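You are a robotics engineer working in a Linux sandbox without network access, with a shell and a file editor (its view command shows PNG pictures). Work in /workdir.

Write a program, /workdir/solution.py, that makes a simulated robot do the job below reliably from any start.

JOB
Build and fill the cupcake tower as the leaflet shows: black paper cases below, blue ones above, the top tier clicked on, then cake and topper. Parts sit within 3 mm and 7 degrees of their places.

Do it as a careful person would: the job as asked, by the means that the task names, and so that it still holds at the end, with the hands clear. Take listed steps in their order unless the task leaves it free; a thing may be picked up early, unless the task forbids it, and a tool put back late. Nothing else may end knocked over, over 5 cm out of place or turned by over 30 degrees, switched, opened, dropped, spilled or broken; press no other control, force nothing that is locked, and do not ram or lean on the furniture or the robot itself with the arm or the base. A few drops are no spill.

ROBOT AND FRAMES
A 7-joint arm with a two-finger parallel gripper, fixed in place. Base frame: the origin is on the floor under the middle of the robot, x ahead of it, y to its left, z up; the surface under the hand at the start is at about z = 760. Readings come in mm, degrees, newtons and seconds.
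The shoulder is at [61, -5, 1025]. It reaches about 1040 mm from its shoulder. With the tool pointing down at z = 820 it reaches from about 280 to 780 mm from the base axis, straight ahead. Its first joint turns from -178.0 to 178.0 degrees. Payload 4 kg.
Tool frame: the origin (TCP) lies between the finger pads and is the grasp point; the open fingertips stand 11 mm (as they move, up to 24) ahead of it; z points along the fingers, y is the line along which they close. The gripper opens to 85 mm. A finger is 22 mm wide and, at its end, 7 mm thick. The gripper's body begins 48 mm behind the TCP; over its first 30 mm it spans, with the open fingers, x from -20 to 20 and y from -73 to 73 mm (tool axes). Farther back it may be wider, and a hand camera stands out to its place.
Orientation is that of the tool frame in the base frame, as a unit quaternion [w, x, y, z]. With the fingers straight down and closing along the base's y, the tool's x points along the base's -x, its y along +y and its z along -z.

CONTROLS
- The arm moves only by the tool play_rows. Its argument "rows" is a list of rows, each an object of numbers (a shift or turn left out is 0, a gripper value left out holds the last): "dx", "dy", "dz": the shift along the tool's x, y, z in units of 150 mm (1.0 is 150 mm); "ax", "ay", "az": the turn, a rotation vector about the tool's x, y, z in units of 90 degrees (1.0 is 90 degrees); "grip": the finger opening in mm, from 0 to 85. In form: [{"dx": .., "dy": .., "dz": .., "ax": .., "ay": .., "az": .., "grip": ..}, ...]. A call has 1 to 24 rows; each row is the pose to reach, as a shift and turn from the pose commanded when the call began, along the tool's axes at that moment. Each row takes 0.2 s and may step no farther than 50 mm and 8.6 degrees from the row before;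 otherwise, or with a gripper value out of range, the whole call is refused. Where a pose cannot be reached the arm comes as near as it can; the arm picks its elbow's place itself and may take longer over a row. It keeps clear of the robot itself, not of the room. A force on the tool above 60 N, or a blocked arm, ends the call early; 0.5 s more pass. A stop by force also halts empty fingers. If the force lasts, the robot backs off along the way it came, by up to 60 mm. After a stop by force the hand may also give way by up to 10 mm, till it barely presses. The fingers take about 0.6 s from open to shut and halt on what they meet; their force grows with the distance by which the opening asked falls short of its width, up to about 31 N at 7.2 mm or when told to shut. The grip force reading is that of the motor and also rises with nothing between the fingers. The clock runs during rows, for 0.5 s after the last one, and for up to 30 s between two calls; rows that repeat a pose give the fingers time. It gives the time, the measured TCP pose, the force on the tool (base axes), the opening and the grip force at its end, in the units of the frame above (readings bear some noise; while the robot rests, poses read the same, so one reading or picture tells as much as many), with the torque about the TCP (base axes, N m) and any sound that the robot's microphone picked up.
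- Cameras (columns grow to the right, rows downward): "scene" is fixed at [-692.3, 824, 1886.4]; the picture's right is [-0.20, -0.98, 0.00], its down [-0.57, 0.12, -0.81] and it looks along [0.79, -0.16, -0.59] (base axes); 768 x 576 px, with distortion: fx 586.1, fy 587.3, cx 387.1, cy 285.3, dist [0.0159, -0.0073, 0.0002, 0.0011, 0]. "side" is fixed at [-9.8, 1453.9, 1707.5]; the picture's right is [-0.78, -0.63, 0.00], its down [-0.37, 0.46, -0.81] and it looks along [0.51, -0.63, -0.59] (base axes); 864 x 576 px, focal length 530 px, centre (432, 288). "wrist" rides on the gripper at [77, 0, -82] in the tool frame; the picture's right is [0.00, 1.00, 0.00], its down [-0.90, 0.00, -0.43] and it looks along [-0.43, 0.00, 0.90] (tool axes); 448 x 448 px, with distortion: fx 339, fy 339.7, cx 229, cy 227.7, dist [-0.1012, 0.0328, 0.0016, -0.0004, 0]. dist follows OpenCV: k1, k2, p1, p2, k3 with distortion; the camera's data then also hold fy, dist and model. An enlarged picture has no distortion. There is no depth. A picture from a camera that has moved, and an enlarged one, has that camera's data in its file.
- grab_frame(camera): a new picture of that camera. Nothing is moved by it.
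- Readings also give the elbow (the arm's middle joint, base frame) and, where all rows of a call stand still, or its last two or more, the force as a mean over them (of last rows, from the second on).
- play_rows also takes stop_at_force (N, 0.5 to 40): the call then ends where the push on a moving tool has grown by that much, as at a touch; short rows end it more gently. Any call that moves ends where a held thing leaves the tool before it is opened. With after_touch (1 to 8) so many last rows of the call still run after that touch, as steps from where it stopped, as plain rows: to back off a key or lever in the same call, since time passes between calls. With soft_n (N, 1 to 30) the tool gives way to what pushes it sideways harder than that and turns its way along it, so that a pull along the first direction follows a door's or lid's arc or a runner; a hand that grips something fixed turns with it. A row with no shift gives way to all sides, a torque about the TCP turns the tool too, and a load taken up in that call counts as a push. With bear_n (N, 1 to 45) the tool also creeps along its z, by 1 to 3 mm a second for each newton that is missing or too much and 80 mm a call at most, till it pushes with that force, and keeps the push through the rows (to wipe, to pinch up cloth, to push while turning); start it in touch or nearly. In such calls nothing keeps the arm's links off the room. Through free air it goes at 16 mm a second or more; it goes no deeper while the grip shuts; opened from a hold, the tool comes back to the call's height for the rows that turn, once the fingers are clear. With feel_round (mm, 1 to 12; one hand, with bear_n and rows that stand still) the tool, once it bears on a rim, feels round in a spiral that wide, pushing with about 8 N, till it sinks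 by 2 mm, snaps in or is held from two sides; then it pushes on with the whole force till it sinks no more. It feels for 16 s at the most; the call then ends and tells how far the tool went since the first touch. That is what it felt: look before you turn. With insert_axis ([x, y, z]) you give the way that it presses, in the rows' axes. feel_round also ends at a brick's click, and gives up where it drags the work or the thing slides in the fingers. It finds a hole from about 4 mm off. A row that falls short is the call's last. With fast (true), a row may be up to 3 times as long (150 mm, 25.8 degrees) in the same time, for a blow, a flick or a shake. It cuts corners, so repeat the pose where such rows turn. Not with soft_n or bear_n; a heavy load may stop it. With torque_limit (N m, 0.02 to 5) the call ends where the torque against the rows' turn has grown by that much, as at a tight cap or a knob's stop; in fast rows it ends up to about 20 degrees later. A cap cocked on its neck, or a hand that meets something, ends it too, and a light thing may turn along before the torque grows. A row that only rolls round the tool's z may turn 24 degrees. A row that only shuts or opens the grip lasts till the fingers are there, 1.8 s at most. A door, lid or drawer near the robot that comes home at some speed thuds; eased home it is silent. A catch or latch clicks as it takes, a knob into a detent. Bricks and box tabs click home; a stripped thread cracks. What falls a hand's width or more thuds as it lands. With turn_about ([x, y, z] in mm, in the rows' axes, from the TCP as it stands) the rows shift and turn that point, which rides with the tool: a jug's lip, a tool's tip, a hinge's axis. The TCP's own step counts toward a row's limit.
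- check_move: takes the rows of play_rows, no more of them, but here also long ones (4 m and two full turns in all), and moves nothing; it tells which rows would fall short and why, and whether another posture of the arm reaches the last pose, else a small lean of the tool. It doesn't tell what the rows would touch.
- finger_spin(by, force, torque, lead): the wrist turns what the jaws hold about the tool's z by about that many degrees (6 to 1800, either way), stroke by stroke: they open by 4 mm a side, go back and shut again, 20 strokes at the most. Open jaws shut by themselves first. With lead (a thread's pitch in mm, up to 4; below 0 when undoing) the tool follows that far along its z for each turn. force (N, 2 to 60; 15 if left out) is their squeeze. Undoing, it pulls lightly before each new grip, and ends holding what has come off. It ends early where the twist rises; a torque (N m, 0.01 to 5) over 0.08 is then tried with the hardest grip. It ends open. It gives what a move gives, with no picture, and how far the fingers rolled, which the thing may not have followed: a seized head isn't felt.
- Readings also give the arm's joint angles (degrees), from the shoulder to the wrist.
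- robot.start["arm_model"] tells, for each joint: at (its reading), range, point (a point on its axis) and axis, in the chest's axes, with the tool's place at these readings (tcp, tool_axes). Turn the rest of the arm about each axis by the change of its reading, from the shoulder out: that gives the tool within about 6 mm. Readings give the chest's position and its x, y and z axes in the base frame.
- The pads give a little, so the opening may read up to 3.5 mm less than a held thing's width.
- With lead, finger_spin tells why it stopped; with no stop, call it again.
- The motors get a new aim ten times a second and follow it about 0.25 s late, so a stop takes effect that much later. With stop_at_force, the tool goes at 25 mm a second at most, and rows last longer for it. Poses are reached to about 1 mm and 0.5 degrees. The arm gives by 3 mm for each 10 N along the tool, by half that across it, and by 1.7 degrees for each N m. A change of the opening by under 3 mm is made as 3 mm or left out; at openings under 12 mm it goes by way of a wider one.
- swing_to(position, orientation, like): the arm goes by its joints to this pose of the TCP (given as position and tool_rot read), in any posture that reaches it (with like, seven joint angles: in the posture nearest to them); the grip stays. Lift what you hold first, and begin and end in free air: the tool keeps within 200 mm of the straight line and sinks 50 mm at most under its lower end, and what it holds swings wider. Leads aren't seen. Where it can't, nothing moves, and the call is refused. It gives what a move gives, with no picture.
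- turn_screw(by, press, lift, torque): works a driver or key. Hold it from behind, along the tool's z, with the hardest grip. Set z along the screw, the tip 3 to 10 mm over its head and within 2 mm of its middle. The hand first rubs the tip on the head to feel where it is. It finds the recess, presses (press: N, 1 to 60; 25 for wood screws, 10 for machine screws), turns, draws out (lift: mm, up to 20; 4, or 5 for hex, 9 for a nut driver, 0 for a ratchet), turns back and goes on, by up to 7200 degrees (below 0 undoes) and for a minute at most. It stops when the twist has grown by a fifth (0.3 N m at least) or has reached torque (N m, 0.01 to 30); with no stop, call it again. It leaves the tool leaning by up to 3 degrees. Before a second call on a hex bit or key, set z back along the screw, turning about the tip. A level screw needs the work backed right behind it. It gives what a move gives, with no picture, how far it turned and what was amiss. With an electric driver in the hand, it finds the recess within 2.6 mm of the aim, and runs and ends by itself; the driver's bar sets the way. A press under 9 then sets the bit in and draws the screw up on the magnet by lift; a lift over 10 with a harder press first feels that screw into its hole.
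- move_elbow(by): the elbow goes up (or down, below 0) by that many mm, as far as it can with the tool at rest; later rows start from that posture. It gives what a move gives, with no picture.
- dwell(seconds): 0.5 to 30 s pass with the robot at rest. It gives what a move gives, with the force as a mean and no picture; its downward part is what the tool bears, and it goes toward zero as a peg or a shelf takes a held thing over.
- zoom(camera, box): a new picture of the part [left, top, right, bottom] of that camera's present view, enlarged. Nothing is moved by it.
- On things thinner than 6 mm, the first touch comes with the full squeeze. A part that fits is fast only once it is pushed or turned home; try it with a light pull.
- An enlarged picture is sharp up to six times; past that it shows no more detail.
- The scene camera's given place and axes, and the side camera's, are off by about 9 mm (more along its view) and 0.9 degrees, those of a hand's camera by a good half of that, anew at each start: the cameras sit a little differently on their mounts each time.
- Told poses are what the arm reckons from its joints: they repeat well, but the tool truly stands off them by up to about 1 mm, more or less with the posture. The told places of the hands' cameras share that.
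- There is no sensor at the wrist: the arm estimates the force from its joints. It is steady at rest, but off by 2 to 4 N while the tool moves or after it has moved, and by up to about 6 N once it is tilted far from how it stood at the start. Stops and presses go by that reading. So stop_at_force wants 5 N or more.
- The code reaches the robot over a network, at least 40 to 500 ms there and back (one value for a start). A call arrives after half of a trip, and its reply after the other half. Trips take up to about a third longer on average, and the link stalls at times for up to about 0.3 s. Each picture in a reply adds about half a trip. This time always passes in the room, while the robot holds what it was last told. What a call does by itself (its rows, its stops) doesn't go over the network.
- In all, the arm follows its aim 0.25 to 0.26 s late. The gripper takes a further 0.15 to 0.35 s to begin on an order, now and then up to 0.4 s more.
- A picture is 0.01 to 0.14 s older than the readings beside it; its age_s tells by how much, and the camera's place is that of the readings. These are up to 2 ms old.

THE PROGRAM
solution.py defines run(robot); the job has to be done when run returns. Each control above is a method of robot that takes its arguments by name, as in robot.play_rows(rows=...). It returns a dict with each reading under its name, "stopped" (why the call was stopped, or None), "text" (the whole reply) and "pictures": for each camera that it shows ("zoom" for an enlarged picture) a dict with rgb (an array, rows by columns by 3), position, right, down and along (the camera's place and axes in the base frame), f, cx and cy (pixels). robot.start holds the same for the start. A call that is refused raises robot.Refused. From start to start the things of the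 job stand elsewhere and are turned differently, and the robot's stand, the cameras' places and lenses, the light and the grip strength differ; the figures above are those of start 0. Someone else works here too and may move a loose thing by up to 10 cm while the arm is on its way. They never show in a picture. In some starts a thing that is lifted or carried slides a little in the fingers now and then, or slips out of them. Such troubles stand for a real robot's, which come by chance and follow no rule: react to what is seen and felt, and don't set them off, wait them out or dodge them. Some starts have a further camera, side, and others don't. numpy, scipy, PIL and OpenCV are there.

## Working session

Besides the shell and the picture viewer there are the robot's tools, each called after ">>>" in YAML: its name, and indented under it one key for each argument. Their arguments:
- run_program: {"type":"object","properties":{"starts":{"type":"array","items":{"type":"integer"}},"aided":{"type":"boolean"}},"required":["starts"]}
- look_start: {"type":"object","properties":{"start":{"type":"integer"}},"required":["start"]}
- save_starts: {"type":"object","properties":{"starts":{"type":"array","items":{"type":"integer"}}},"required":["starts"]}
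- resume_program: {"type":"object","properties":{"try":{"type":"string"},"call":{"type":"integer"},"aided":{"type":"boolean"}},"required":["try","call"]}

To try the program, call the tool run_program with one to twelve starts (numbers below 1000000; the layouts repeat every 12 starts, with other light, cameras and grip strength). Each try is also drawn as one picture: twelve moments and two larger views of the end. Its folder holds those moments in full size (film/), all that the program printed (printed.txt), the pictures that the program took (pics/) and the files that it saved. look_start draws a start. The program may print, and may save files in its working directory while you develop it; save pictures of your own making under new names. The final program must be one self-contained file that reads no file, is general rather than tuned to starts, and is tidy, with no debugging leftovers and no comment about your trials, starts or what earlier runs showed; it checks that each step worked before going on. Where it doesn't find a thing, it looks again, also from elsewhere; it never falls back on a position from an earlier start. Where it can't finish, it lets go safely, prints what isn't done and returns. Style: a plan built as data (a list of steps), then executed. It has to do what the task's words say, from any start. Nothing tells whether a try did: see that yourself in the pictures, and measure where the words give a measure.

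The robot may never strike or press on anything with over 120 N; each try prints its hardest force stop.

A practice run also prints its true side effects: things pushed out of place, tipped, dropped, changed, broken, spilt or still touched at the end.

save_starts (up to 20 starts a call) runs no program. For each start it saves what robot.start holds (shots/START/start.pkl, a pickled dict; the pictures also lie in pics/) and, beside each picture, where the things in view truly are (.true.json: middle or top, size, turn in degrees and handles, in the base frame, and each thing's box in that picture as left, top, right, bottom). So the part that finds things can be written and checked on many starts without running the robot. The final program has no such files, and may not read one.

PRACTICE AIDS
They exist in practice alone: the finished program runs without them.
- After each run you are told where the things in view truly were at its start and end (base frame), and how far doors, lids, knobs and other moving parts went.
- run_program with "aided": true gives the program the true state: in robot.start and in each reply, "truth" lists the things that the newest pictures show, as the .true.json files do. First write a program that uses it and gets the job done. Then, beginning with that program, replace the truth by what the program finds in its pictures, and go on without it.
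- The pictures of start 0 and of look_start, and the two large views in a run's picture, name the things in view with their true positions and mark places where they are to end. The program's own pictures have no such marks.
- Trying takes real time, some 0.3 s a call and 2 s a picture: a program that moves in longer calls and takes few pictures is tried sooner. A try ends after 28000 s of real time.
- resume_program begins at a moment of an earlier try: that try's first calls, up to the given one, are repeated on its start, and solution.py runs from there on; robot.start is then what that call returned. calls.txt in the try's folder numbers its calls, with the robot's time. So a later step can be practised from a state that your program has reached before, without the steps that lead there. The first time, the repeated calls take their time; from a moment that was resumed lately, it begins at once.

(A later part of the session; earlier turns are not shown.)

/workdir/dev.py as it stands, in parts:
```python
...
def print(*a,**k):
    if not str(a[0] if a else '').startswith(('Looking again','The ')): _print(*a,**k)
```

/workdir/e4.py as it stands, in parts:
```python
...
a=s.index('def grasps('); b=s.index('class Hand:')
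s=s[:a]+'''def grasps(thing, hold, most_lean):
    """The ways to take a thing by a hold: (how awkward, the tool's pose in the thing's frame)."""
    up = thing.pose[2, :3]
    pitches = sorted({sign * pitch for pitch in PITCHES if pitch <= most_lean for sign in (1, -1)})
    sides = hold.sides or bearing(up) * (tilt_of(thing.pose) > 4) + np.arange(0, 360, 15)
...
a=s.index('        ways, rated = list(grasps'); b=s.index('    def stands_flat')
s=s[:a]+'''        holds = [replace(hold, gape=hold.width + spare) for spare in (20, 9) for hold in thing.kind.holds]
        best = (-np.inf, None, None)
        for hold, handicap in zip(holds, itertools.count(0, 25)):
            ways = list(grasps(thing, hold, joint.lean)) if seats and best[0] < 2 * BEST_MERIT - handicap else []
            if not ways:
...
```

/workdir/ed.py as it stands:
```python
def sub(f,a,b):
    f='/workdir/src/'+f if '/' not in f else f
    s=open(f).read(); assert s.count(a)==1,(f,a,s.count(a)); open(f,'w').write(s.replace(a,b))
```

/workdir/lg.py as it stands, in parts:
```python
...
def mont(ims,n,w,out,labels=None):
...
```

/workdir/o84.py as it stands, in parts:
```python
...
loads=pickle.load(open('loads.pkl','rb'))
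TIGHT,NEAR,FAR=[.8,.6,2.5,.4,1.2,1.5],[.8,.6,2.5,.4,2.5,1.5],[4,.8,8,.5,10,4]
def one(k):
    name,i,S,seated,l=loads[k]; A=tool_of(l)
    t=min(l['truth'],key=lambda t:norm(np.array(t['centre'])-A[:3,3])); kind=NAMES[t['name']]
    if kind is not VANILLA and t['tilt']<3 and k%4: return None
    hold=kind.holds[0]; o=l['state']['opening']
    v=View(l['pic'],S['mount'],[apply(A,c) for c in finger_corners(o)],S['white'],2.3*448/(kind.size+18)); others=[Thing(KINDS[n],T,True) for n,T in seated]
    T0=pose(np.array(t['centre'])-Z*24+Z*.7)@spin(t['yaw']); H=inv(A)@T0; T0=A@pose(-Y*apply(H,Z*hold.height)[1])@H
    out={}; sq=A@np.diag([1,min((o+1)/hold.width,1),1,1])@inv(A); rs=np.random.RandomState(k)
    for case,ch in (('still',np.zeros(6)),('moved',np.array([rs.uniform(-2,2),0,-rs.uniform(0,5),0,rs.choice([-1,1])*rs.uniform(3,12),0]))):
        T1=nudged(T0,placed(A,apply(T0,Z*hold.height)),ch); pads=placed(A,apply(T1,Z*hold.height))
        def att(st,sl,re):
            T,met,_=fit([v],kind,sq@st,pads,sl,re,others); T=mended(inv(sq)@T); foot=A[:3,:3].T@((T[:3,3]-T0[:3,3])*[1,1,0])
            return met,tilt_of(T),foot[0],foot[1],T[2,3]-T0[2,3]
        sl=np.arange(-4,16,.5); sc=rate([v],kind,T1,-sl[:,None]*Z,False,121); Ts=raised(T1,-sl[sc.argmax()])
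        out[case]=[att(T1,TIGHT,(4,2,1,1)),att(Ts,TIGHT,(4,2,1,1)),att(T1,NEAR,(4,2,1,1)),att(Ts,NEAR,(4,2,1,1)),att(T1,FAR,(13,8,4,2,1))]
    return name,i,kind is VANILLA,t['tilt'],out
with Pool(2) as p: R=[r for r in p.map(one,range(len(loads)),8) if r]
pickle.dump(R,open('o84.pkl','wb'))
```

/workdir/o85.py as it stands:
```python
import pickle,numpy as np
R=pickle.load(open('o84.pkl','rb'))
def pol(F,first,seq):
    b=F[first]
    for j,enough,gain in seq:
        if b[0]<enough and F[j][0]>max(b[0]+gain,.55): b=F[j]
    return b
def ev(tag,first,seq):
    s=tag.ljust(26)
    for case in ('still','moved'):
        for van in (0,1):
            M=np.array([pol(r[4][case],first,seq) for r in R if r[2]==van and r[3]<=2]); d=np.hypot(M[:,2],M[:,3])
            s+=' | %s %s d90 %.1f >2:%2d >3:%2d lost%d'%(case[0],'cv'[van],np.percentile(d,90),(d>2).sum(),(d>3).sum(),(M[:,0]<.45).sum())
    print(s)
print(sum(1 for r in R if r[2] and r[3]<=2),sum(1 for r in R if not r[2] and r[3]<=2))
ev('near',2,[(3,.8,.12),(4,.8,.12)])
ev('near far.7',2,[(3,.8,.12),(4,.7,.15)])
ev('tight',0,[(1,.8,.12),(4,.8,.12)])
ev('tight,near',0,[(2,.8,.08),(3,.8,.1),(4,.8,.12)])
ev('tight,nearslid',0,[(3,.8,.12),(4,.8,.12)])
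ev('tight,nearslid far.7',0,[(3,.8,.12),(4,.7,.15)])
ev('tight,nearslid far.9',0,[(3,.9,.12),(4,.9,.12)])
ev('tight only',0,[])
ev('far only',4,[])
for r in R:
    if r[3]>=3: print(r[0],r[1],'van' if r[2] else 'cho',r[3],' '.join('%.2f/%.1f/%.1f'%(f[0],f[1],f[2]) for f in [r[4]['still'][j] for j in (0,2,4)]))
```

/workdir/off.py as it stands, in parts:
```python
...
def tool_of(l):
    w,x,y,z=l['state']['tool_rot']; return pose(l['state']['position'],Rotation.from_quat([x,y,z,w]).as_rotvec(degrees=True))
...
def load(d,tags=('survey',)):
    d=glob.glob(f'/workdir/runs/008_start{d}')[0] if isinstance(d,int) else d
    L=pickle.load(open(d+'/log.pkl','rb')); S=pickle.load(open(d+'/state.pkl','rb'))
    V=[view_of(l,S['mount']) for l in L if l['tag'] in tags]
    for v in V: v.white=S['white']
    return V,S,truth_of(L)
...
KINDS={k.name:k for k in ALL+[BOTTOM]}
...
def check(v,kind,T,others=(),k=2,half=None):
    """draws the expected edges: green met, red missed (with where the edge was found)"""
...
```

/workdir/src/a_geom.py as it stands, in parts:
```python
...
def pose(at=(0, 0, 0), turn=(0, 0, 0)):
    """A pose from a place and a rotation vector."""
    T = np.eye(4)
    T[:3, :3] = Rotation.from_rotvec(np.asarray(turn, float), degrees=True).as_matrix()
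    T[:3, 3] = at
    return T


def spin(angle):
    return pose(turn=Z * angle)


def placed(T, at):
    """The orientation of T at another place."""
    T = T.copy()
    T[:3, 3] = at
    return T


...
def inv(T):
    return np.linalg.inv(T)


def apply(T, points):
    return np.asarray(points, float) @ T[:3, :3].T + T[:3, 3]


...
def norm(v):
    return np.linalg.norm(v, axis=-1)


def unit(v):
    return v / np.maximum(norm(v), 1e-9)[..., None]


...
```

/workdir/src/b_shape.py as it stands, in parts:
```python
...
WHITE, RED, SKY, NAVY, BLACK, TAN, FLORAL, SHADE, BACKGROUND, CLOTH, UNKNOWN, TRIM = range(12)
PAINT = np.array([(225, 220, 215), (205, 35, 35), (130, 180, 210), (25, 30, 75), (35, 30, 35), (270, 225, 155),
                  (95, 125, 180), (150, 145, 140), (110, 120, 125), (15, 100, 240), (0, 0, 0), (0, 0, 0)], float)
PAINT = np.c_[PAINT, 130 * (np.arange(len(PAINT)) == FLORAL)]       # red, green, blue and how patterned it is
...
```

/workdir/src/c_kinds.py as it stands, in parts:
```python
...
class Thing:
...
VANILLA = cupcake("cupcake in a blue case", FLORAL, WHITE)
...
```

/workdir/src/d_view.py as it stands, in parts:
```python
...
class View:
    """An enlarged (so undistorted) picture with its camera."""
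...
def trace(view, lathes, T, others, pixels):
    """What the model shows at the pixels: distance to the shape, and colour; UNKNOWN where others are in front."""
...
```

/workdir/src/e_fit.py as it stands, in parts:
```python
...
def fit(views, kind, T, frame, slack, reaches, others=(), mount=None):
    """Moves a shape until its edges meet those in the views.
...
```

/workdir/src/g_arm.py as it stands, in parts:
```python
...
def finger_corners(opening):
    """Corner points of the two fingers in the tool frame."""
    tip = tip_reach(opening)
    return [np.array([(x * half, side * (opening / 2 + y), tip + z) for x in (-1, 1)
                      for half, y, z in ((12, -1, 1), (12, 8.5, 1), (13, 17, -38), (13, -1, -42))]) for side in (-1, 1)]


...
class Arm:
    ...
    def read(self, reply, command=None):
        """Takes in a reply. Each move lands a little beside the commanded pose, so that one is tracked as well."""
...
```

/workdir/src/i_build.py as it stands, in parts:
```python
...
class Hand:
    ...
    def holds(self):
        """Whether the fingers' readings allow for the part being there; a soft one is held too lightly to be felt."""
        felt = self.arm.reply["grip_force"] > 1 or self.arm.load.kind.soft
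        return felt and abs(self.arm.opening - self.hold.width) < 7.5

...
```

```bash
cd /workdir && cat src/d_view.py; sed -n 1,60p src/c_kinds.py | grep -n -v '^$' | head -50; sed -n 1,30p src/b_shape.py
```

```text
# ---------------------------------------------------------------- pictures

class View:
    """An enlarged (so undistorted) picture with its camera."""

    def __init__(self, picture, mount=np.eye(4), hidden=(), white=None, blur=4.0):
        self.told = np.eye(4)
        axes = np.array([picture[k] for k in ("right", "down", "along")], float).T
        self.told[:3, :3], self.told[:3, 3] = Rotation.from_matrix(axes).as_matrix(), picture["position"]
        self.camera = self.told @ mount
        self.f, self.centre = picture["f"], np.array([picture["cx"], picture["cy"]]) - .5
        self.rgb = np.ascontiguousarray(picture["rgb"])
        self.white, self.blur = self.palest() if white is None else white, blur
        self.open = np.zeros(self.rgb.shape[:2], np.uint8)
        self.open[3:-3, 3:-3] = 1
        for corners in hidden:
            self.open[self.covered(corners)] = 0

    def covered(self, corners):
        """The pixels on which the convex body with these corners lies."""
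        hull = cv2.convexHull(np.int32(np.clip(self.project(corners), -2e4, 2e4)))
        return cv2.fillConvexPoly(np.zeros(self.open.shape, np.uint8), hull, 1) > 0

    def without(self, things, ground=None):
        """A copy in which the things are blanked out; the ground, a thing as well, passes for table in it."""
        view = copy.copy(self)
        view.open, view.likeness = self.open.copy(), self.likeness.copy()
        for thing in things:
            view.open[self.covered(thing.hull(3))] = 0
        if ground is not None:
            view.likeness[self.covered(ground.hull()), BACKGROUND] = 255
        return view

    @property
    def eye(self):
        return self.camera[:3, 3]

    def project(self, points, camera=None):
        p = apply(inv(self.camera if camera is None else camera), points)
        return self.centre + self.f * p[..., :2] / np.maximum(p[..., 2:], 1.0)

    def rays(self, pixels):
        d = (pixels - self.centre) / self.f
        return unit(np.concatenate([d, np.ones_like(d[..., :1])], -1)) @ self.camera[:3, :3].T

    def index(self, pixels):
        h, w = self.open.shape
        return np.clip(pixels[..., 1] + .5, 0, h - 1).astype(int), np.clip(pixels[..., 0] + .5, 0, w - 1).astype(int)

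    def shows(self, pixels):
        return self.open[self.index(pixels)] > 0

    def colours(self, pixels):
        where = [pixels[..., 1], pixels[..., 0]]
        return np.stack([map_coordinates(self.rgb[..., k], where, np.float32, order=1, mode="nearest")
                         for k in range(3)], -1)

    def palest(self):
        """The colour cast, from the palest pixels that aren't burnt out."""
        rgb = self.rgb[::3, ::3].reshape(-1, 3)
        rgb = rgb[rgb.max(axis=1) < 250]
        white = rgb[rgb.min(axis=1) >= np.percentile(rgb.min(axis=1), 90)].mean(axis=0) + 1
        return white / white.max()

    @cached_property
    def likeness(self):
        """For each pixel and each colour of the shapes, how alike they are (0 to 255); also for cloth and wood."""
        def ramp(value, none, full):
            return np.clip((value - none) / (full - none), 0, 1)

        def near(mask, spread=1):
            return ramp(cv2.GaussianBlur(mask, (0, 0), spread * self.blur), 0, .12)

        rgb = cv2.GaussianBlur(self.rgb, (0, 0), .9).astype(np.float32)
        r, g, b = np.moveaxis(rgb / self.white.astype(np.float32) + 12, -1, 0)
        red_burnt, burnt = ramp(rgb[..., 0], 240, 252), ramp(rgb[..., :2].min(axis=2), 240, 252)
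        g = np.maximum(g, burnt * b)                # what is burnt out is at least as strong as the other colours suggest
        r = np.maximum(r, red_burnt * (g + .7 * np.maximum(g - b, 0)))
        light = np.maximum(np.maximum(r, g), b)
        warm, green = (r - b) / light, (g - (r + b) / 2) / light
        dimmed = light / (1 + .45 * near(burnt, 2))         # beside burnt-out spots, dark things look lighter
        like = {WHITE: ramp(warm, -.3, -.15) * ramp(warm, .33, .2) * ramp(light, 85, 125) * ramp(green, -.15, -.07),
                RED: ramp(green, -.04, -.13) * ramp(warm, .1, .3),
                SKY: ramp(warm, -.65, -.55) * ramp(warm, -.12, -.22) * ramp(green, -.04, -.01) * ramp(light, 80, 115),
                NAVY: ramp(dimmed, 165, 115) * ramp(warm, .3, .15) * ramp(green, 0, -.04),
                BLACK: ramp(dimmed, 135, 90) * ramp(warm, -.45, -.15),
                FLORAL: ramp(warm, -.72, -.58) * ramp(warm, .12, -.05) * ramp(light, 40, 65),
                TAN: ramp(warm, .17, .3) * ramp(green, -.13, -.06) * ramp(light, 65, 95),
                CLOTH: ramp(warm, -.45, -.6)}
        like[UNKNOWN] = near(ramp(np.maximum(like[CLOTH], like[TAN]), .5, .2))
        like[TAN] = np.maximum(like[TAN], .6 * burnt)
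        like[BACKGROUND] = np.maximum(like[CLOTH], like[TAN])
        like[TRIM] = near(like[RED]) * near(ramp(dimmed, 125, 85) * (1 - like[RED]) * (1 - like[CLOTH]))
        return np.stack([np.uint8(255 * like.get(colour, 0 * light)) for colour in range(len(PAINT))], -1)


def share(views, points, colour):
    """How much the points look like the colour, as a mean over the views that show them."""
    total, count = np.zeros((2, *points.shape[:-1]))
    for view in views:
        index = view.index(view.project(points))
        total += view.open[index] * (view.likeness[(*index, colour)] / 255)
        count += view.open[index]
    return total / np.maximum(count, 1)


def trace(view, lathes, T, others, pixels):
    """What the model shows at the pixels: distance to the shape, and colour; UNKNOWN where others are in front."""
    rays = view.rays(pixels)
    depth, colour = cast(lathes, T, view.eye, rays)
    own = np.isfinite(depth)
    nearest = depth
    for other in others:
        d, c = cast(other.kind.lathes, other.pose, view.eye, rays)
        colour, own = np.where(d < nearest, c, colour), own & (d >= nearest)
        nearest = np.minimum(d, nearest)
    return nearest, np.where(view.shows(pixels), colour, UNKNOWN), own


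def open_edges(view, lathes, T, others, spacing):
    """The edges of a shape at T that nothing hides: points on the shape, pixels, normals, pixels per mm."""
    eye = apply(inv(T), view.eye)
    rows = [lathe.edges(eye, spacing) for lathe in lathes]
    points = np.vstack([lathe.points(e[:, 0], e[:, 1]) for lathe, e in zip(lathes, rows)])
    onward = np.vstack([lathe.points(e[:, 0] + .01 * (1 - e[:, 2]), e[:, 1] + .01 * e[:, 2])
                        for lathe, e in zip(lathes, rows)])
    pixels = view.project(apply(T, points))
    normals = unit(view.project(apply(T, onward)) - pixels)[:, ::-1] * [1, -1]
    distance = norm(apply(T, points) - view.eye)
    scale = (view.f / distance)[:, None]
    keep = view.shows(pixels) & (trace(view, lathes, T, others, pixels)[0] > distance - 1.5)
    for other in others:
        keep &= other.distance(apply(T, points)) > -2
    return points[keep], pixels[keep], normals[keep], scale[keep]


def sharpness(views, kind, T):
    """How well a shape's edges show by light and shade alone, as they do on a ground of its own colour."""
    steps = []
    for view in views:
        _, pixels, normals, scale = open_edges(view, kind.lathes, T, (), 1.0)
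        lines = pixels[:, None] + np.linspace(-1, 1, 9)[:, None] * (scale * normals)[:, None]
        grey = np.log(view.colours(lines).mean(axis=2) + 20)
        steps.append(np.abs(grey[:, 2:] - grey[:, :-2]).max(axis=1))
    return np.minimum(np.concatenate(steps), .1).mean()


def outline(view, lathes, T, others=(), spacing=2.0):
    """The edges at which a shape at T should show a step in colour: as open_edges, with those steps."""
    points, pixels, normals, scale = open_edges(view, lathes, T, others, spacing)
    (a, far_a), (b, far_b) = ([trace(view, lathes, T, others, pixels + side * gap * scale * normals)[1]
                               for gap in (.06, .8)] for side in (1, -1))
    for side, colours in ((1, (a, far_a)), (-1, (b, far_b))):
        beyond = view.likeness[view.index(pixels + side * (spacing + 1) * scale * normals)]
        ground = np.select([beyond[:, CLOTH] > 128, beyond[:, WHITE] > 200], [CLOTH, WHITE], BACKGROUND)
        for colour in colours:
            colour[:] = np.where(colour == BACKGROUND, ground, colour)
    near_step, far_step = PAINT[a] - PAINT[b], PAINT[far_a] - PAINT[far_b]
    wood_step = np.subtract(*(PAINT[np.where(colour == BACKGROUND, TAN, colour)] for colour in (a, b)))
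    steps = np.stack([unit(near_step + far_step), .7 * unit(wood_step)], 1)     # wood may be brighter than a shaded part
    lit = np.maximum(*(view.colours(pixels + side * scale * normals).max(axis=1) for side in (1, -1))) > 40
    good = lit & (np.max([a, b, far_a, far_b], axis=0) < UNKNOWN) & (np.minimum(norm(near_step), norm(far_step)) > 70)
    good &= (angle_between(near_step, far_step) < 42) & ((np.minimum(a, b) != SKY) | (np.maximum(a, b) != FLORAL))
    return points[good], pixels[good], normals[good], steps[good], scale[good, 0]


def find_edges(view, pixels, normals, steps, scale, reach):
    """Searches across each expected edge; gives the offset (pixels) and the strength of the best step in colour."""
    half = max(reach * np.median(scale), 2.5)
    pitch = max(half / 16, .5)
    offsets = np.arange(-int(half / pitch) - 6, int(half / pitch) + 7) * pitch
    along = normals[:, ::-1] * [1, -1] * np.maximum(.5 * scale, 1)[:, None]
    lines = pixels[:, None] + offsets[:, None] * normals[:, None]
    patterned = steps[:, 0, 3] != 0
    most = 4 if patterned.any() else 1
    band = np.array([view.colours(lines + k * along[:, None]) for k in range(-most, most + 1)])
    profile = np.dstack([band[most - 1:most + 2].mean(axis=0), 2.5 * band[..., 0].std(axis=0)])
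    profile[patterned, :, :3] = band[:, patterned].mean(axis=0)
    width = max(1.0, 1.5 * pitch) / pitch
    contrast = np.einsum("nkc,nsc->snk", profile, steps)
    slope = gaussian_filter1d(contrast, width, order=1, mode="nearest").max(axis=0) * width * 2.5
    peaks = (slope >= np.roll(slope, 1, 1)) & (slope >= np.roll(slope, -1, 1)) & (np.abs(offsets) <= half)
    rated = np.where(peaks & view.shows(lines), np.minimum(slope, 90 + .2 * slope), 0) * np.exp(-(offsets / half) ** 2)
    best, n = np.clip(rated.argmax(axis=1), 1, len(offsets) - 2), np.arange(len(pixels))
    low, mid, high = slope[n, best - 1], slope[n, best], slope[n, best + 1]
    shift = np.clip(.5 * (high - low) / np.maximum(2 * mid - low - high, 1e-6), -1, 1)
    return offsets[best] + shift * pitch, np.where(rated[n, best] > 0, mid, 0)


1:# ---------------------------------------------------------------- the parts (origin under the middle, z up)
3:WELL_RADIUS, WELL_DEPTH, PEG_SIDE, PEG_HEIGHT = 19.4, 5.0, 14.0, 12.0
6:@dataclass
7:class Hold:
8:    """Where the fingers take a part."""
9:    height: float
10:    width: float
11:    dip: float              # how far the fingertips reach past that height
12:    squeeze: float = 0.0    # the opening that is asked for
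13:    sides: tuple = None     # the turns about its axis from which it can be taken; None: any
14:    rolls: tuple = (0,)     # a ring between the fingers can roll, and can be taken rolled by so much
15:    shifts: tuple = (0,)    # how far from the middle of the fingers it may be taken
16:    gape: float = None      # the opening with which the fingers come to it
19:@dataclass(eq=False)
20:class Kind:
21:    name: str
22:    lathes: list            # how it looks
23:    solids: list            # the room it takes: cylinders (radius, from height, to height)
24:    holds: tuple = ()       # the best one first
25:    rests: tuple = ()       # how else than upright it may rest: (tilt, height of the origin, turn about its axis)
26:    yaws: tuple = (0,)      # the turns about its axis at which its outline differs
27:    beads: list = None      # red spots on top, which show how it is turned
28:    soft: bool = False
29:    twins: tuple = ()       # other poses in which it looks much the same
31:    @property
32:    def shows_turn(self):
33:        return len(self.yaws) > 1 or self.beads is not None
35:    @property
36:    def height(self):
37:        return max(top for _, _, top in self.solids)
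39:    @property
40:    def size(self):
41:        return np.hypot(max(radius for radius, _, _ in self.solids), self.height / 2)
43:    def twins_of(self, T):
44:        """The other poses that a lying part could be mistaken to have."""
45:        return [T @ twin for twin in self.twins if tilt_of(T) > 45 and tilt_of(T @ twin) < 110]
48:@dataclass(eq=False)
49:class Thing:
50:    kind: Kind
51:    pose: np.ndarray
52:    seated: bool = False
54:    @property
55:    def middle(self):
56:        return apply(self.pose, Z * self.kind.height / 2)
58:    def distance(self, points):
59:        """How far the points are outside it."""
60:        p = apply(inv(self.pose), points)
# ---------------------------------------------------------------- shapes

WHITE, RED, SKY, NAVY, BLACK, TAN, FLORAL, SHADE, BACKGROUND, CLOTH, UNKNOWN, TRIM = range(12)
PAINT = np.array([(225, 220, 215), (205, 35, 35), (130, 180, 210), (25, 30, 75), (35, 30, 35), (270, 225, 155),
                  (95, 125, 180), (150, 145, 140), (110, 120, 125), (15, 100, 240), (0, 0, 0), (0, 0, 0)], float)
PAINT = np.c_[PAINT, 130 * (np.arange(len(PAINT)) == FLORAL)]       # red, green, blue and how patterned it is


class Lathe:
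    """A turned surface: corners (radius, height, colour of the stretch that follows), about the z of a frame.

    holes: (x, y, radius) of what is cut out. stripes: the width in degrees of four red stripes.
    """

    def __init__(self, corners, frame=np.eye(4), holes=(), stripes=0.0):
        corners = np.array(corners, float)
        self.corners, self.colours = corners[:, :2], corners[:-1, 2].astype(int)
        self.frame, self.into = frame, inv(frame)
        self.holes, self.stripes = holes, stripes

    def cast(self, eye, rays):
        """Distance to the first hit of each ray, and the colour there."""
        o, d = apply(self.into, eye), (rays @ self.into[:3, :3].T)[:, None, :]
        start, step = self.corners[:-1], np.diff(self.corners, axis=0)
        nr, nz = unit(step)[:, 1], -unit(step)[:, 0]
        level = nr * start[:, 0] + nz * start[:, 1]
        rest = level - nz * o[2]
        a = nr ** 2 * (d[..., 0] ** 2 + d[..., 1] ** 2) - (nz * d[..., 2]) ** 2
        b = nr ** 2 * (o[0] * d[..., 0] + o[1] * d[..., 1]) + rest * nz * d[..., 2]
        c = nr ** 2 * (o[0] ** 2 + o[1] ** 2) - rest ** 2
```

```bash
cd /workdir && rm -rf srcx && cp -r src srcx && python3 - <<'E'
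from ed import sub
sub('srcx/d_view.py','''    wood_step = np.subtract(*(PAINT[np.where(colour == BACKGROUND, TAN, colour)] for colour in (a, b)))
    steps = np.stack([unit(near_step + far_step), .7 * unit(wood_step)], 1)     # wood may be brighter than a shaded part
''','''    wood_step = np.subtract(*(PAINT[np.where(colour == BACKGROUND, TAN, colour)] for colour in (a, b)))
    steps = np.stack([unit(near_step + far_step), .7 * unit(wood_step)], 1)     # wood may be brighter than a shaded part
    over_well = (np.minimum(a, b) == SKY) & (np.maximum(a, b) == FLORAL)
    steps[over_well] = np.sign(near_step[over_well, 3])[:, None, None] * np.array(eval(os.environ['ST']))
''')
sub('srcx/d_view.py',''' & ((np.minimum(a, b) != SKY) | (np.maximum(a, b) != FLORAL))''','')
E
cat > o86.py <<'E'
from off import *
loads=[a for a in pickle.load(open('loads.pkl','rb')) if len(a[3])>9]; ims=[]
for name,i,S,seated,l in loads[int(sys.argv[1])::15][:12]:
    A=tool_of(l); t=min(l['truth'],key=lambda t:norm(np.array(t['centre'])-A[:3,3])); kind=VANILLA; hold=kind.holds[0]; o=l['state']['opening']
    v=View(l['pic'],S['mount'],[apply(A,c) for c in finger_corners(o)],S['white'],2.3*448/(kind.size+18)); others=[Thing(KINDS[n],T,True) for n,T in seated]
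    T0=pose(np.array(t['centre'])-Z*24+Z*.7)@spin(t['yaw']); H=inv(A)@T0; T0=A@pose(-Y*apply(H,Z*hold.height)[1])@H
    sq=A@np.diag([1,min((o+1)/hold.width,1),1,1])@inv(A)
    T,met,_=fit([v],kind,sq@T0,placed(A,apply(T0,Z*hold.height)),[.8,.8,2.5,.2,.2,1.5],(4,2,1,1),others); print(name,i,t['tilt'],round(met,2))
    m=check(v,kind,T,others,2,34); ims.append(m[:m.shape[0]*3//5])
mont(ims,3,520,'v/a.png')
E
ST="[(0,-.4,.6,.7),(.2,.15,.45,.75)]" SRC=srcx python3 o86.py 0
```

```text
039_start1001 79 1 0.8
039_start1004 81 0 0.94
039_start1011 112 1 0.68
039_start1231 93 0 0.95
044_start79 124 1 0.76
045_start84 154 0 0.92
045_start88 217 0 0.75
046_start303 86 0 0.82
046_start307 67 0 0.89
046_start310 101 1 0.86
056_start402 66 1 0.92
056_start458 84 0 0.63
```

View /workdir/v/a.png

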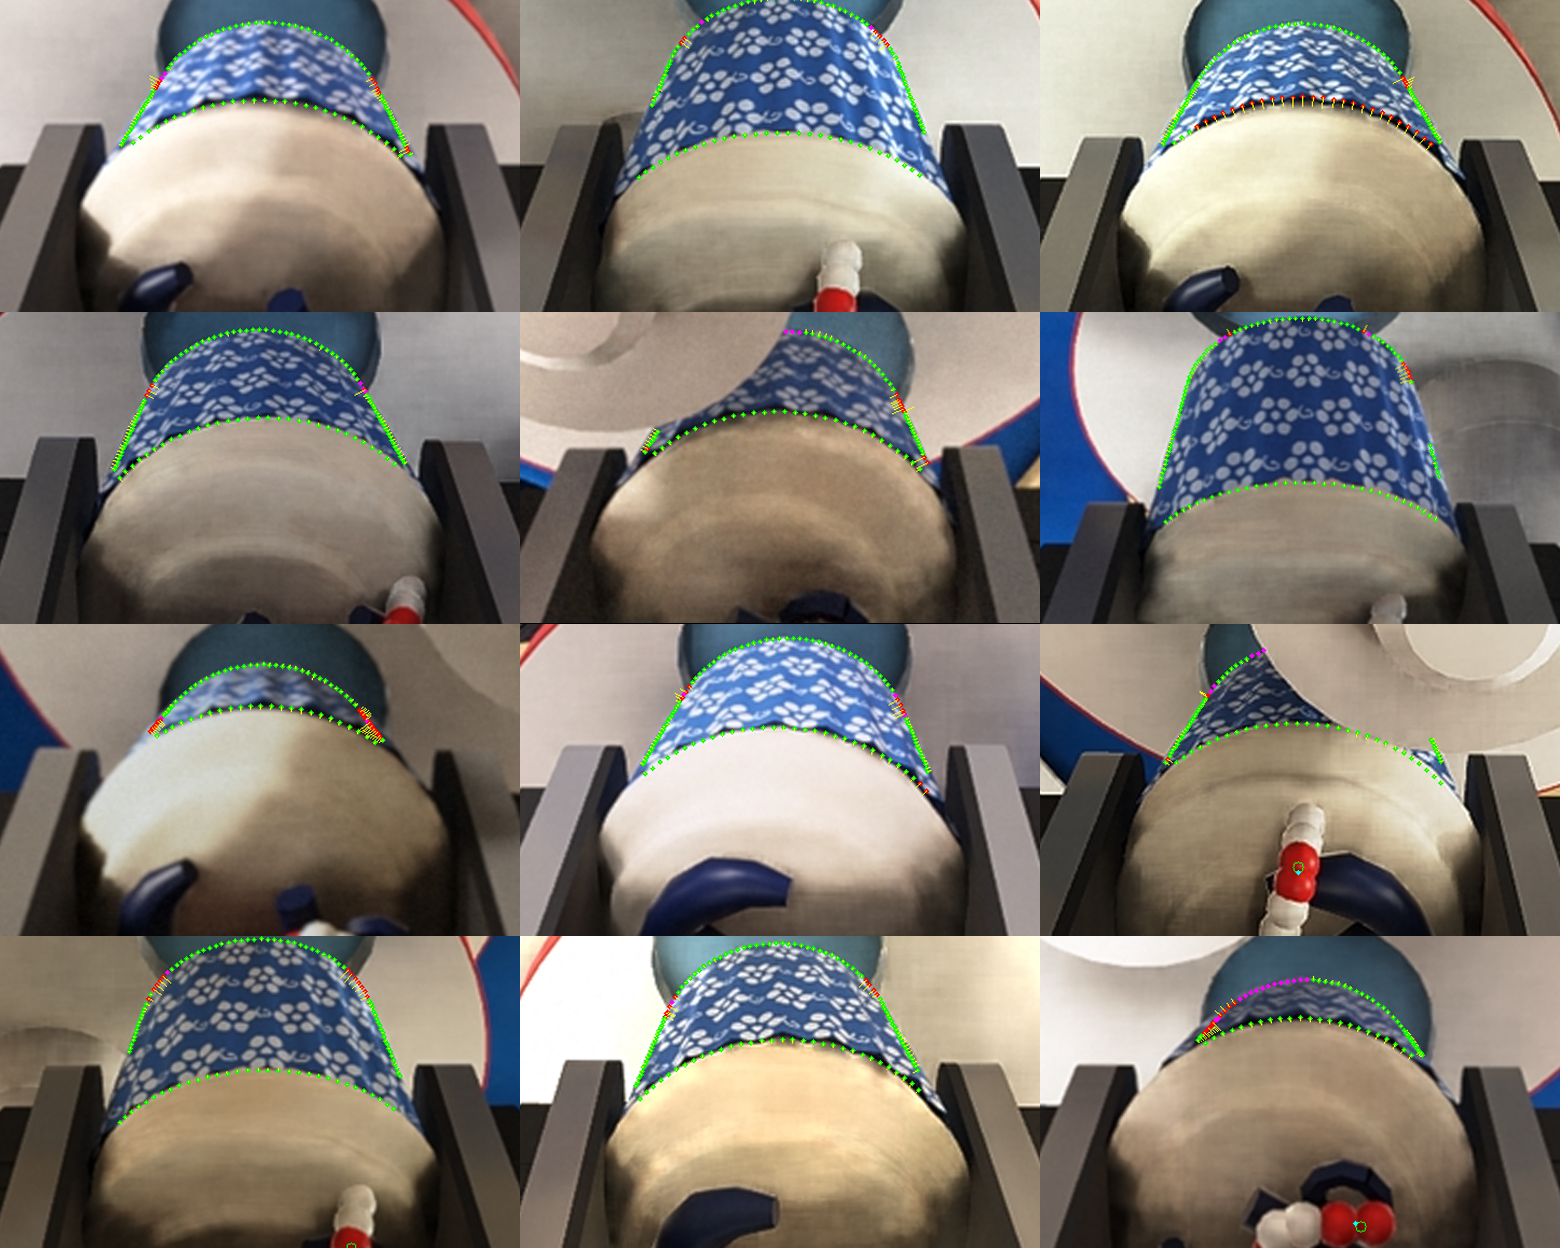

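```bash
cd /workdir && export OMP_NUM_THREADS=1 && python3 - <<'E'
s=open('o84.py').read()
s=s.replace("TIGHT,NEAR,FAR=[.8,.6,2.5,.4,1.2,1.5],[.8,.6,2.5,.4,2.5,1.5],[4,.8,8,.5,10,4]","TIGHT,NEAR,FAR=[.8,.6,2.5,.7,1.2,1.5],[.8,.4,2.5,.7,2.5,1.5],[4,.5,8,5,10,4]")
s=s.replace("if kind is not VANILLA and t['tilt']<3 and k%4: return None","if kind is not VANILLA: return None")
s=s.replace("np.array([rs.uniform(-2,2),0,-rs.uniform(0,5),0,rs.choice([-1,1])*rs.uniform(3,12),0])","np.array([rs.uniform(-1,1),0,-rs.uniform(0,3),rs.choice([-4,0,4]),rs.uniform(-7,7),0])")
s=s.replace("open('o84.pkl','wb')","open(sys.argv[1],'wb')")
open('o84.py','w').write(s)
s=open('o85.py').read()
s=s.replace("open('o84.pkl','rb')","open(__import__('sys').argv[1],'rb')").replace("for van in (0,1)","for van in (1,)")
open('o85.py','w').write(s)
E
(ST="[(0,-.4,.6,.7),(.2,.15,.45,.75)]" SRC=srcx python3 o84.py o84x.pkl; python3 o85.py o84x.pkl)
```

```text
178 0
near                       | s v d90 1.1 >2: 2 >3: 2 lost0 | m v d90 2.8 >2:31 >3:16 lost0
near far.7                 | s v d90 1.1 >2: 2 >3: 2 lost0 | m v d90 3.2 >2:43 >3:22 lost0
tight                      | s v d90 1.0 >2: 3 >3: 2 lost0 | m v d90 3.0 >2:31 >3:19 lost0
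tight,near                 | s v d90 1.0 >2: 2 >3: 2 lost0 | m v d90 3.1 >2:33 >3:20 lost0
tight,nearslid             | s v d90 1.0 >2: 3 >3: 2 lost0 | m v d90 3.1 >2:33 >3:20 lost0
tight,nearslid far.7       | s v d90 1.0 >2: 2 >3: 2 lost0 | m v d90 3.7 >2:46 >3:28 lost0
tight,nearslid far.9       | s v d90 1.0 >2: 3 >3: 2 lost0 | m v d90 3.1 >2:31 >3:20 lost0
tight only                 | s v d90 1.0 >2: 0 >3: 0 lost0 | m v d90 4.0 >2:96 >3:53 lost5
far only                   | s v d90 2.0 >2:18 >3:10 lost0 | m v d90 1.8 >2:17 >3:10 lost0
039_start1003 98 van 5 0.70/1.0/-0.8 0.84/3.3/-2.2 0.94/4.5/1.3
039_start1011 117 van 3 0.85/1.0/-0.3 0.85/1.0/-0.3 0.93/3.4/0.3
039_start1219 90 van 4 0.71/1.1/-0.5 0.69/1.5/-0.8 0.88/4.0/0.4
044_start73 129 van 6 0.72/0.9/0.3 0.58/4.0/2.7 0.79/6.5/2.4
045_start83 326 van 3 0.52/0.8/0.0 0.59/0.9/0.3 0.65/4.2/-2.0
045_start87 197 van 4 0.66/1.1/-0.3 0.64/1.1/-0.4 0.95/3.6/-0.6
046_start301 65 van 3 0.70/1.4/-0.4 0.74/1.6/-0.3 0.87/2.9/-1.5
046_start307 82 van 5 0.68/0.8/-0.9 0.71/1.2/-1.1 0.92/4.1/-0.3
056_start300 68 van 4 0.78/0.4/-0.7 0.77/1.2/-0.3 0.87/4.8/1.3
056_start424 88 van 5 0.80/0.4/-1.1 0.71/0.8/-0.4 0.82/5.4/1.3
```

```bash
cd /workdir && export OMP_NUM_THREADS=1 && python3 o84.py o84o.pkl; python3 o85.py o84o.pkl
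```

```text
178 0
near                       | s v d90 1.6 >2: 6 >3: 1 lost0 | m v d90 3.2 >2:61 >3:24 lost0
near far.7                 | s v d90 1.6 >2: 5 >3: 1 lost0 | m v d90 3.5 >2:74 >3:29 lost0
tight                      | s v d90 1.2 >2: 5 >3: 3 lost0 | m v d90 3.4 >2:65 >3:23 lost0
tight,near                 | s v d90 1.2 >2: 5 >3: 2 lost0 | m v d90 3.3 >2:67 >3:26 lost0
tight,nearslid             | s v d90 1.2 >2: 5 >3: 2 lost0 | m v d90 3.4 >2:65 >3:23 lost0
tight,nearslid far.7       | s v d90 1.2 >2: 2 >3: 0 lost0 | m v d90 3.6 >2:77 >3:31 lost0
tight,nearslid far.9       | s v d90 1.3 >2: 7 >3: 3 lost0 | m v d90 3.4 >2:63 >3:23 lost0
tight only                 | s v d90 1.2 >2: 0 >3: 0 lost0 | m v d90 4.0 >2:114 >3:57 lost3
far only                   | s v d90 2.3 >2:34 >3: 6 lost0 | m v d90 3.0 >2:50 >3:18 lost0
039_start1003 98 van 5 0.70/1.0/-0.8 0.84/3.3/-2.2 0.94/4.5/1.3
039_start1011 117 van 3 0.88/0.8/-0.1 0.80/0.8/-0.2 0.80/5.4/2.0
039_start1219 90 van 4 0.72/1.1/-0.5 0.73/1.5/-0.8 0.94/4.8/1.6
044_start73 129 van 6 0.68/0.6/-0.1 0.59/0.6/-0.8 0.85/4.7/-1.4
045_start83 326 van 3 0.74/0.5/-1.0 0.52/2.0/1.1 0.81/4.2/1.4
045_start87 197 van 4 0.72/0.8/0.1 0.74/1.3/0.3 0.89/4.1/0.4
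046_start301 65 van 3 0.62/0.8/-0.8 0.69/3.2/1.0 0.83/3.1/-0.6
046_start307 82 van 5 0.78/1.3/-1.2 0.76/2.0/-1.4 0.87/4.3/0.6
056_start300 68 van 4 0.82/0.3/-0.9 0.82/0.4/-0.8 0.83/0.8/-1.0
056_start424 88 van 5 0.83/1.1/-1.6 0.80/2.8/-2.4 0.88/4.5/0.5
```

```bash
cd /workdir && export OMP_NUM_THREADS=1 && python3 - <<'E'
from ed import sub
sub('d_view.py','''    (a, far_a), (b, far_b) = ([trace(view, lathes, T, others, pixels + side * gap * scale * normals)[1]
                               for gap in (.06, .8)] for side in (1, -1))
''','''    depths, (a, far_a, b, far_b), _ = zip(*(trace(view, lathes, T, others, pixels + gap * scale * normals)
                                            for gap in (.06, .8, -.06, -.8)))
''')
sub('d_view.py','''    lit = np.maximum(''','''    blue_on_blue = (np.minimum(a, b) == SKY) & (np.maximum(a, b) == FLORAL)
    steps[blue_on_blue] = np.sign(near_step[blue_on_blue, 3])[:, None, None] * FLORAL_ON_SKY
    lit = np.maximum(''')
sub('d_view.py',''' & ((np.minimum(a, b) != SKY) | (np.maximum(a, b) != FLORAL))''',''' & (~blue_on_blue | (np.maximum(*depths[::2]) > np.minimum(*depths[::2]) + 10))''')
sub('b_shape.py','''how patterned it is
''','''how patterned it is
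FLORAL_ON_SKY = np.array([(0, -.4, .6, .7), (.2, .15, .45, .75)])   # the case is the bluer, and often the lighter one
''')
s=open('o84.py').read()
s=s.replace("TIGHT,NEAR,FAR=[.8,.6,2.5,.7,1.2,1.5],","MID,MID2,NEAR,FAR=[1,.5,2.5,3,4,2],[.7,.4,2.5,1.6,2.5,1.5],")
s=s.replace("att(T1,TIGHT,(4,2,1,1)),att(Ts,TIGHT,(4,2,1,1))","att(T1,MID,(5,3,2,1,1)),att(T1,MID2,(5,3,2,1,1))")
s=s.replace("if kind is not VANILLA: return None","if kind is not VANILLA and t['tilt']<3 and k%4: return None")
open('o84.py','w').write(s)
E
time python3 o84.py o84y.pkl
```

```text
real	6m37.235s
user	12m37.299s
sys	0m4.599s
```

```bash
cd /workdir && cat > o85.py <<'E'
import pickle,numpy as np,sys
R=pickle.load(open(sys.argv[1],'rb'))
def pol(F,first,seq):
    b=F[first]
    for j,enough,gain in seq:
        if b[0]<enough and F[j][0]>max(b[0]+gain,.55): b=F[j]
    return b
def ev(tag,first,seq):
    s=tag.ljust(22)
    for case in ('still','moved'):
        for van in (0,1):
            M=np.array([pol(r[4][case],first,seq) for r in R if r[2]==van and r[3]<=2]); d=np.hypot(M[:,2],M[:,3])
            s+=' | %s %s d90 %.1f >1.5:%2d >2:%2d >3:%2d'%(case[0],'cv'[van],np.percentile(d,90),(d>1.5).sum(),(d>2).sum(),(d>3).sum())
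    print(s)
ev('old',2,[(3,.8,.12),(4,.8,.12)])
ev('mid',0,[]); ev('mid2',1,[])
ev('mid,far',0,[(4,.8,.12)]); ev('mid2,far',1,[(4,.8,.12)]); ev('mid2,far.7',1,[(4,.7,.12)])
for g in (0,.04,.08):
    ev('near,mid%.2f,far'%g,2,[(0,.9,g),(4,.8,.12)]); ev('near,mid%.2f,far.7'%g,2,[(0,.9,g),(4,.7,.12)])
ev('mid2,mid,far.7',1,[(0,.9,.04),(4,.7,.12)])
for r in R:
    if r[3]>=3: print(r[0],r[1],'van' if r[2] else 'cho',r[3],' '.join('%.2f/%.1f/%.1f'%(f[0],f[1],f[2]) for f in [r[4]['still'][j] for j in (2,1,0,4)]))
E
python3 o85.py o84y.pkl
```

```text
old                    | s c d90 1.2 >1.5: 2 >2: 0 >3: 0 | s v d90 1.1 >1.5: 5 >2: 2 >3: 2 | m c d90 2.0 >1.5:12 >2: 9 >3: 1 | m v d90 2.8 >1.5:46 >2:31 >3:16
mid                    | s c d90 1.3 >1.5: 2 >2: 1 >3: 0 | s v d90 1.4 >1.5:14 >2: 9 >3: 1 | m c d90 1.2 >1.5: 4 >2: 3 >3: 1 | m v d90 2.6 >1.5:37 >2:23 >3:13
mid2                   | s c d90 1.2 >1.5: 2 >2: 0 >3: 0 | s v d90 1.1 >1.5: 6 >2: 3 >3: 0 | m c d90 2.2 >1.5:13 >2: 9 >3: 3 | m v d90 3.2 >1.5:57 >2:46 >3:26
mid,far                | s c d90 1.3 >1.5: 2 >2: 1 >3: 0 | s v d90 1.4 >1.5:14 >2: 9 >3: 2 | m c d90 1.2 >1.5: 3 >2: 2 >3: 0 | m v d90 1.9 >1.5:32 >2:17 >3:11
mid2,far               | s c d90 1.2 >1.5: 2 >2: 0 >3: 0 | s v d90 1.2 >1.5: 8 >2: 5 >3: 2 | m c d90 1.3 >1.5: 8 >2: 3 >3: 0 | m v d90 2.8 >1.5:38 >2:29 >3:17
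mid2,far.7             | s c d90 1.2 >1.5: 2 >2: 0 >3: 0 | s v d90 1.1 >1.5: 8 >2: 5 >3: 2 | m c d90 1.3 >1.5: 8 >2: 3 >3: 0 | m v d90 3.1 >1.5:42 >2:32 >3:19
near,mid0.00,far       | s c d90 1.2 >1.5: 2 >2: 0 >3: 0 | s v d90 1.3 >1.5:12 >2: 6 >3: 1 | m c d90 1.2 >1.5: 4 >2: 2 >3: 0 | m v d90 2.1 >1.5:34 >2:20 >3:14
near,mid0.00,far.7     | s c d90 1.2 >1.5: 2 >2: 0 >3: 0 | s v d90 1.3 >1.5:12 >2: 6 >3: 1 | m c d90 1.2 >1.5: 4 >2: 2 >3: 0 | m v d90 2.3 >1.5:36 >2:22 >3:16
near,mid0.04,far       | s c d90 1.2 >1.5: 2 >2: 0 >3: 0 | s v d90 1.2 >1.5: 9 >2: 5 >3: 1 | m c d90 1.2 >1.5: 5 >2: 3 >3: 0 | m v d90 2.2 >1.5:36 >2:22 >3:14
near,mid0.04,far.7     | s c d90 1.2 >1.5: 2 >2: 0 >3: 0 | s v d90 1.2 >1.5: 9 >2: 5 >3: 1 | m c d90 1.2 >1.5: 5 >2: 3 >3: 0 | m v d90 2.5 >1.5:38 >2:24 >3:16
near,mid0.08,far       | s c d90 1.2 >1.5: 2 >2: 0 >3: 0 | s v d90 1.1 >1.5: 6 >2: 3 >3: 1 | m c d90 1.2 >1.5: 5 >2: 3 >3: 0 | m v d90 2.3 >1.5:37 >2:23 >3:14
near,mid0.08,far.7     | s c d90 1.2 >1.5: 2 >2: 0 >3: 0 | s v d90 1.1 >1.5: 6 >2: 3 >3: 1 | m c d90 1.2 >1.5: 5 >2: 3 >3: 0 | m v d90 2.8 >1.5:39 >2:26 >3:17
mid2,mid,far.7         | s c d90 1.2 >1.5: 2 >2: 0 >3: 0 | s v d90 1.2 >1.5:10 >2: 6 >3: 1 | m c d90 1.2 >1.5: 4 >2: 2 >3: 0 | m v d90 2.5 >1.5:36 >2:21 >3:15
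039_start1001 40 cho 5 0.73/1.2/-0.5 0.99/3.4/-0.2 0.98/3.6/-0.2 0.98/3.6/-0.2
039_start1003 98 van 5 0.84/3.3/-2.2 0.81/2.8/-1.0 0.93/4.4/1.3 0.94/4.5/1.3
039_start1006 35 cho 3 0.93/2.0/0.2 0.93/2.6/-0.1 0.93/2.6/0.0 0.93/2.6/0.2
039_start1011 117 van 3 0.85/1.0/-0.3 0.92/2.4/-0.1 0.85/3.2/0.2 0.93/3.4/0.3
039_start1219 30 cho 4 0.73/1.2/0.8 0.81/2.7/0.6 0.83/3.0/0.5 0.83/3.0/0.7
039_start1219 90 van 4 0.69/1.5/-0.8 0.79/2.7/-0.4 0.78/3.6/0.2 0.88/4.0/0.4
039_start70 49 cho 3 0.70/1.0/-0.5 0.93/2.4/-0.5 0.86/2.5/-0.6 0.86/2.6/-0.7
044_start73 24 cho 3 0.88/1.5/0.2 0.97/2.4/0.1 0.97/2.6/0.2 0.97/2.6/0.4
044_start73 129 van 6 0.58/4.0/2.7 0.71/5.8/2.9 0.74/6.1/3.3 0.79/6.5/2.4
044_start80 47 cho 3 0.94/1.2/0.3 0.99/2.1/0.3 0.99/2.2/0.4 0.99/2.2/0.4
044_start80 68 cho 3 0.99/1.3/1.2 0.99/1.3/1.2 0.98/1.3/1.3 1.00/1.1/1.2
045_start83 326 van 3 0.59/0.9/0.3 0.65/2.0/0.1 0.62/3.1/-0.6 0.65/4.2/-2.0
045_start87 197 van 4 0.64/1.1/-0.4 0.94/3.4/-0.5 0.95/3.6/-0.6 0.95/3.6/-0.6
046_start300 57 cho 4 0.74/1.4/-0.1 0.92/3.9/-0.5 0.92/4.1/-0.6 0.92/4.1/-0.5
046_start301 65 van 3 0.74/1.6/-0.3 0.81/2.5/-0.6 0.85/2.8/-1.2 0.87/2.9/-1.5
046_start302 45 cho 4 0.82/1.7/0.3 0.92/2.9/0.2 0.93/3.2/0.2 0.94/3.2/0.4
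046_start307 25 cho 4 0.79/1.5/-0.9 0.98/3.0/-0.4 0.97/3.2/-0.4 0.98/3.3/-0.5
046_start307 82 van 5 0.71/1.2/-1.1 0.93/3.8/-0.1 0.93/4.0/-0.2 0.92/4.1/-0.3
046_start309 30 cho 4 0.70/1.0/-0.1 0.82/3.2/-0.2 0.84/3.5/-0.2 0.85/3.5/-0.1
056_start300 35 cho 4 0.71/0.5/0.2 0.76/2.5/0.0 0.81/3.7/-0.2 0.83/3.8/-0.3
056_start300 68 van 4 0.77/1.2/-0.3 0.82/4.2/1.7 0.82/4.4/1.7 0.87/4.8/1.3
056_start422 40 cho 3 0.85/0.9/0.5 0.88/1.5/0.5 0.89/1.6/0.5 0.88/1.7/0.6
056_start424 88 van 5 0.71/0.8/-0.4 0.79/4.6/2.0 0.81/4.9/2.0 0.82/5.4/1.3
056_start458 43 cho 4 0.75/1.2/-0.0 0.96/3.0/0.3 0.95/3.4/0.4 0.95/3.4/0.6
056_start491 29 cho 4 0.69/1.4/-0.0 0.83/3.0/-0.1 0.82/3.3/-0.1 0.84/3.5/-0.1
```

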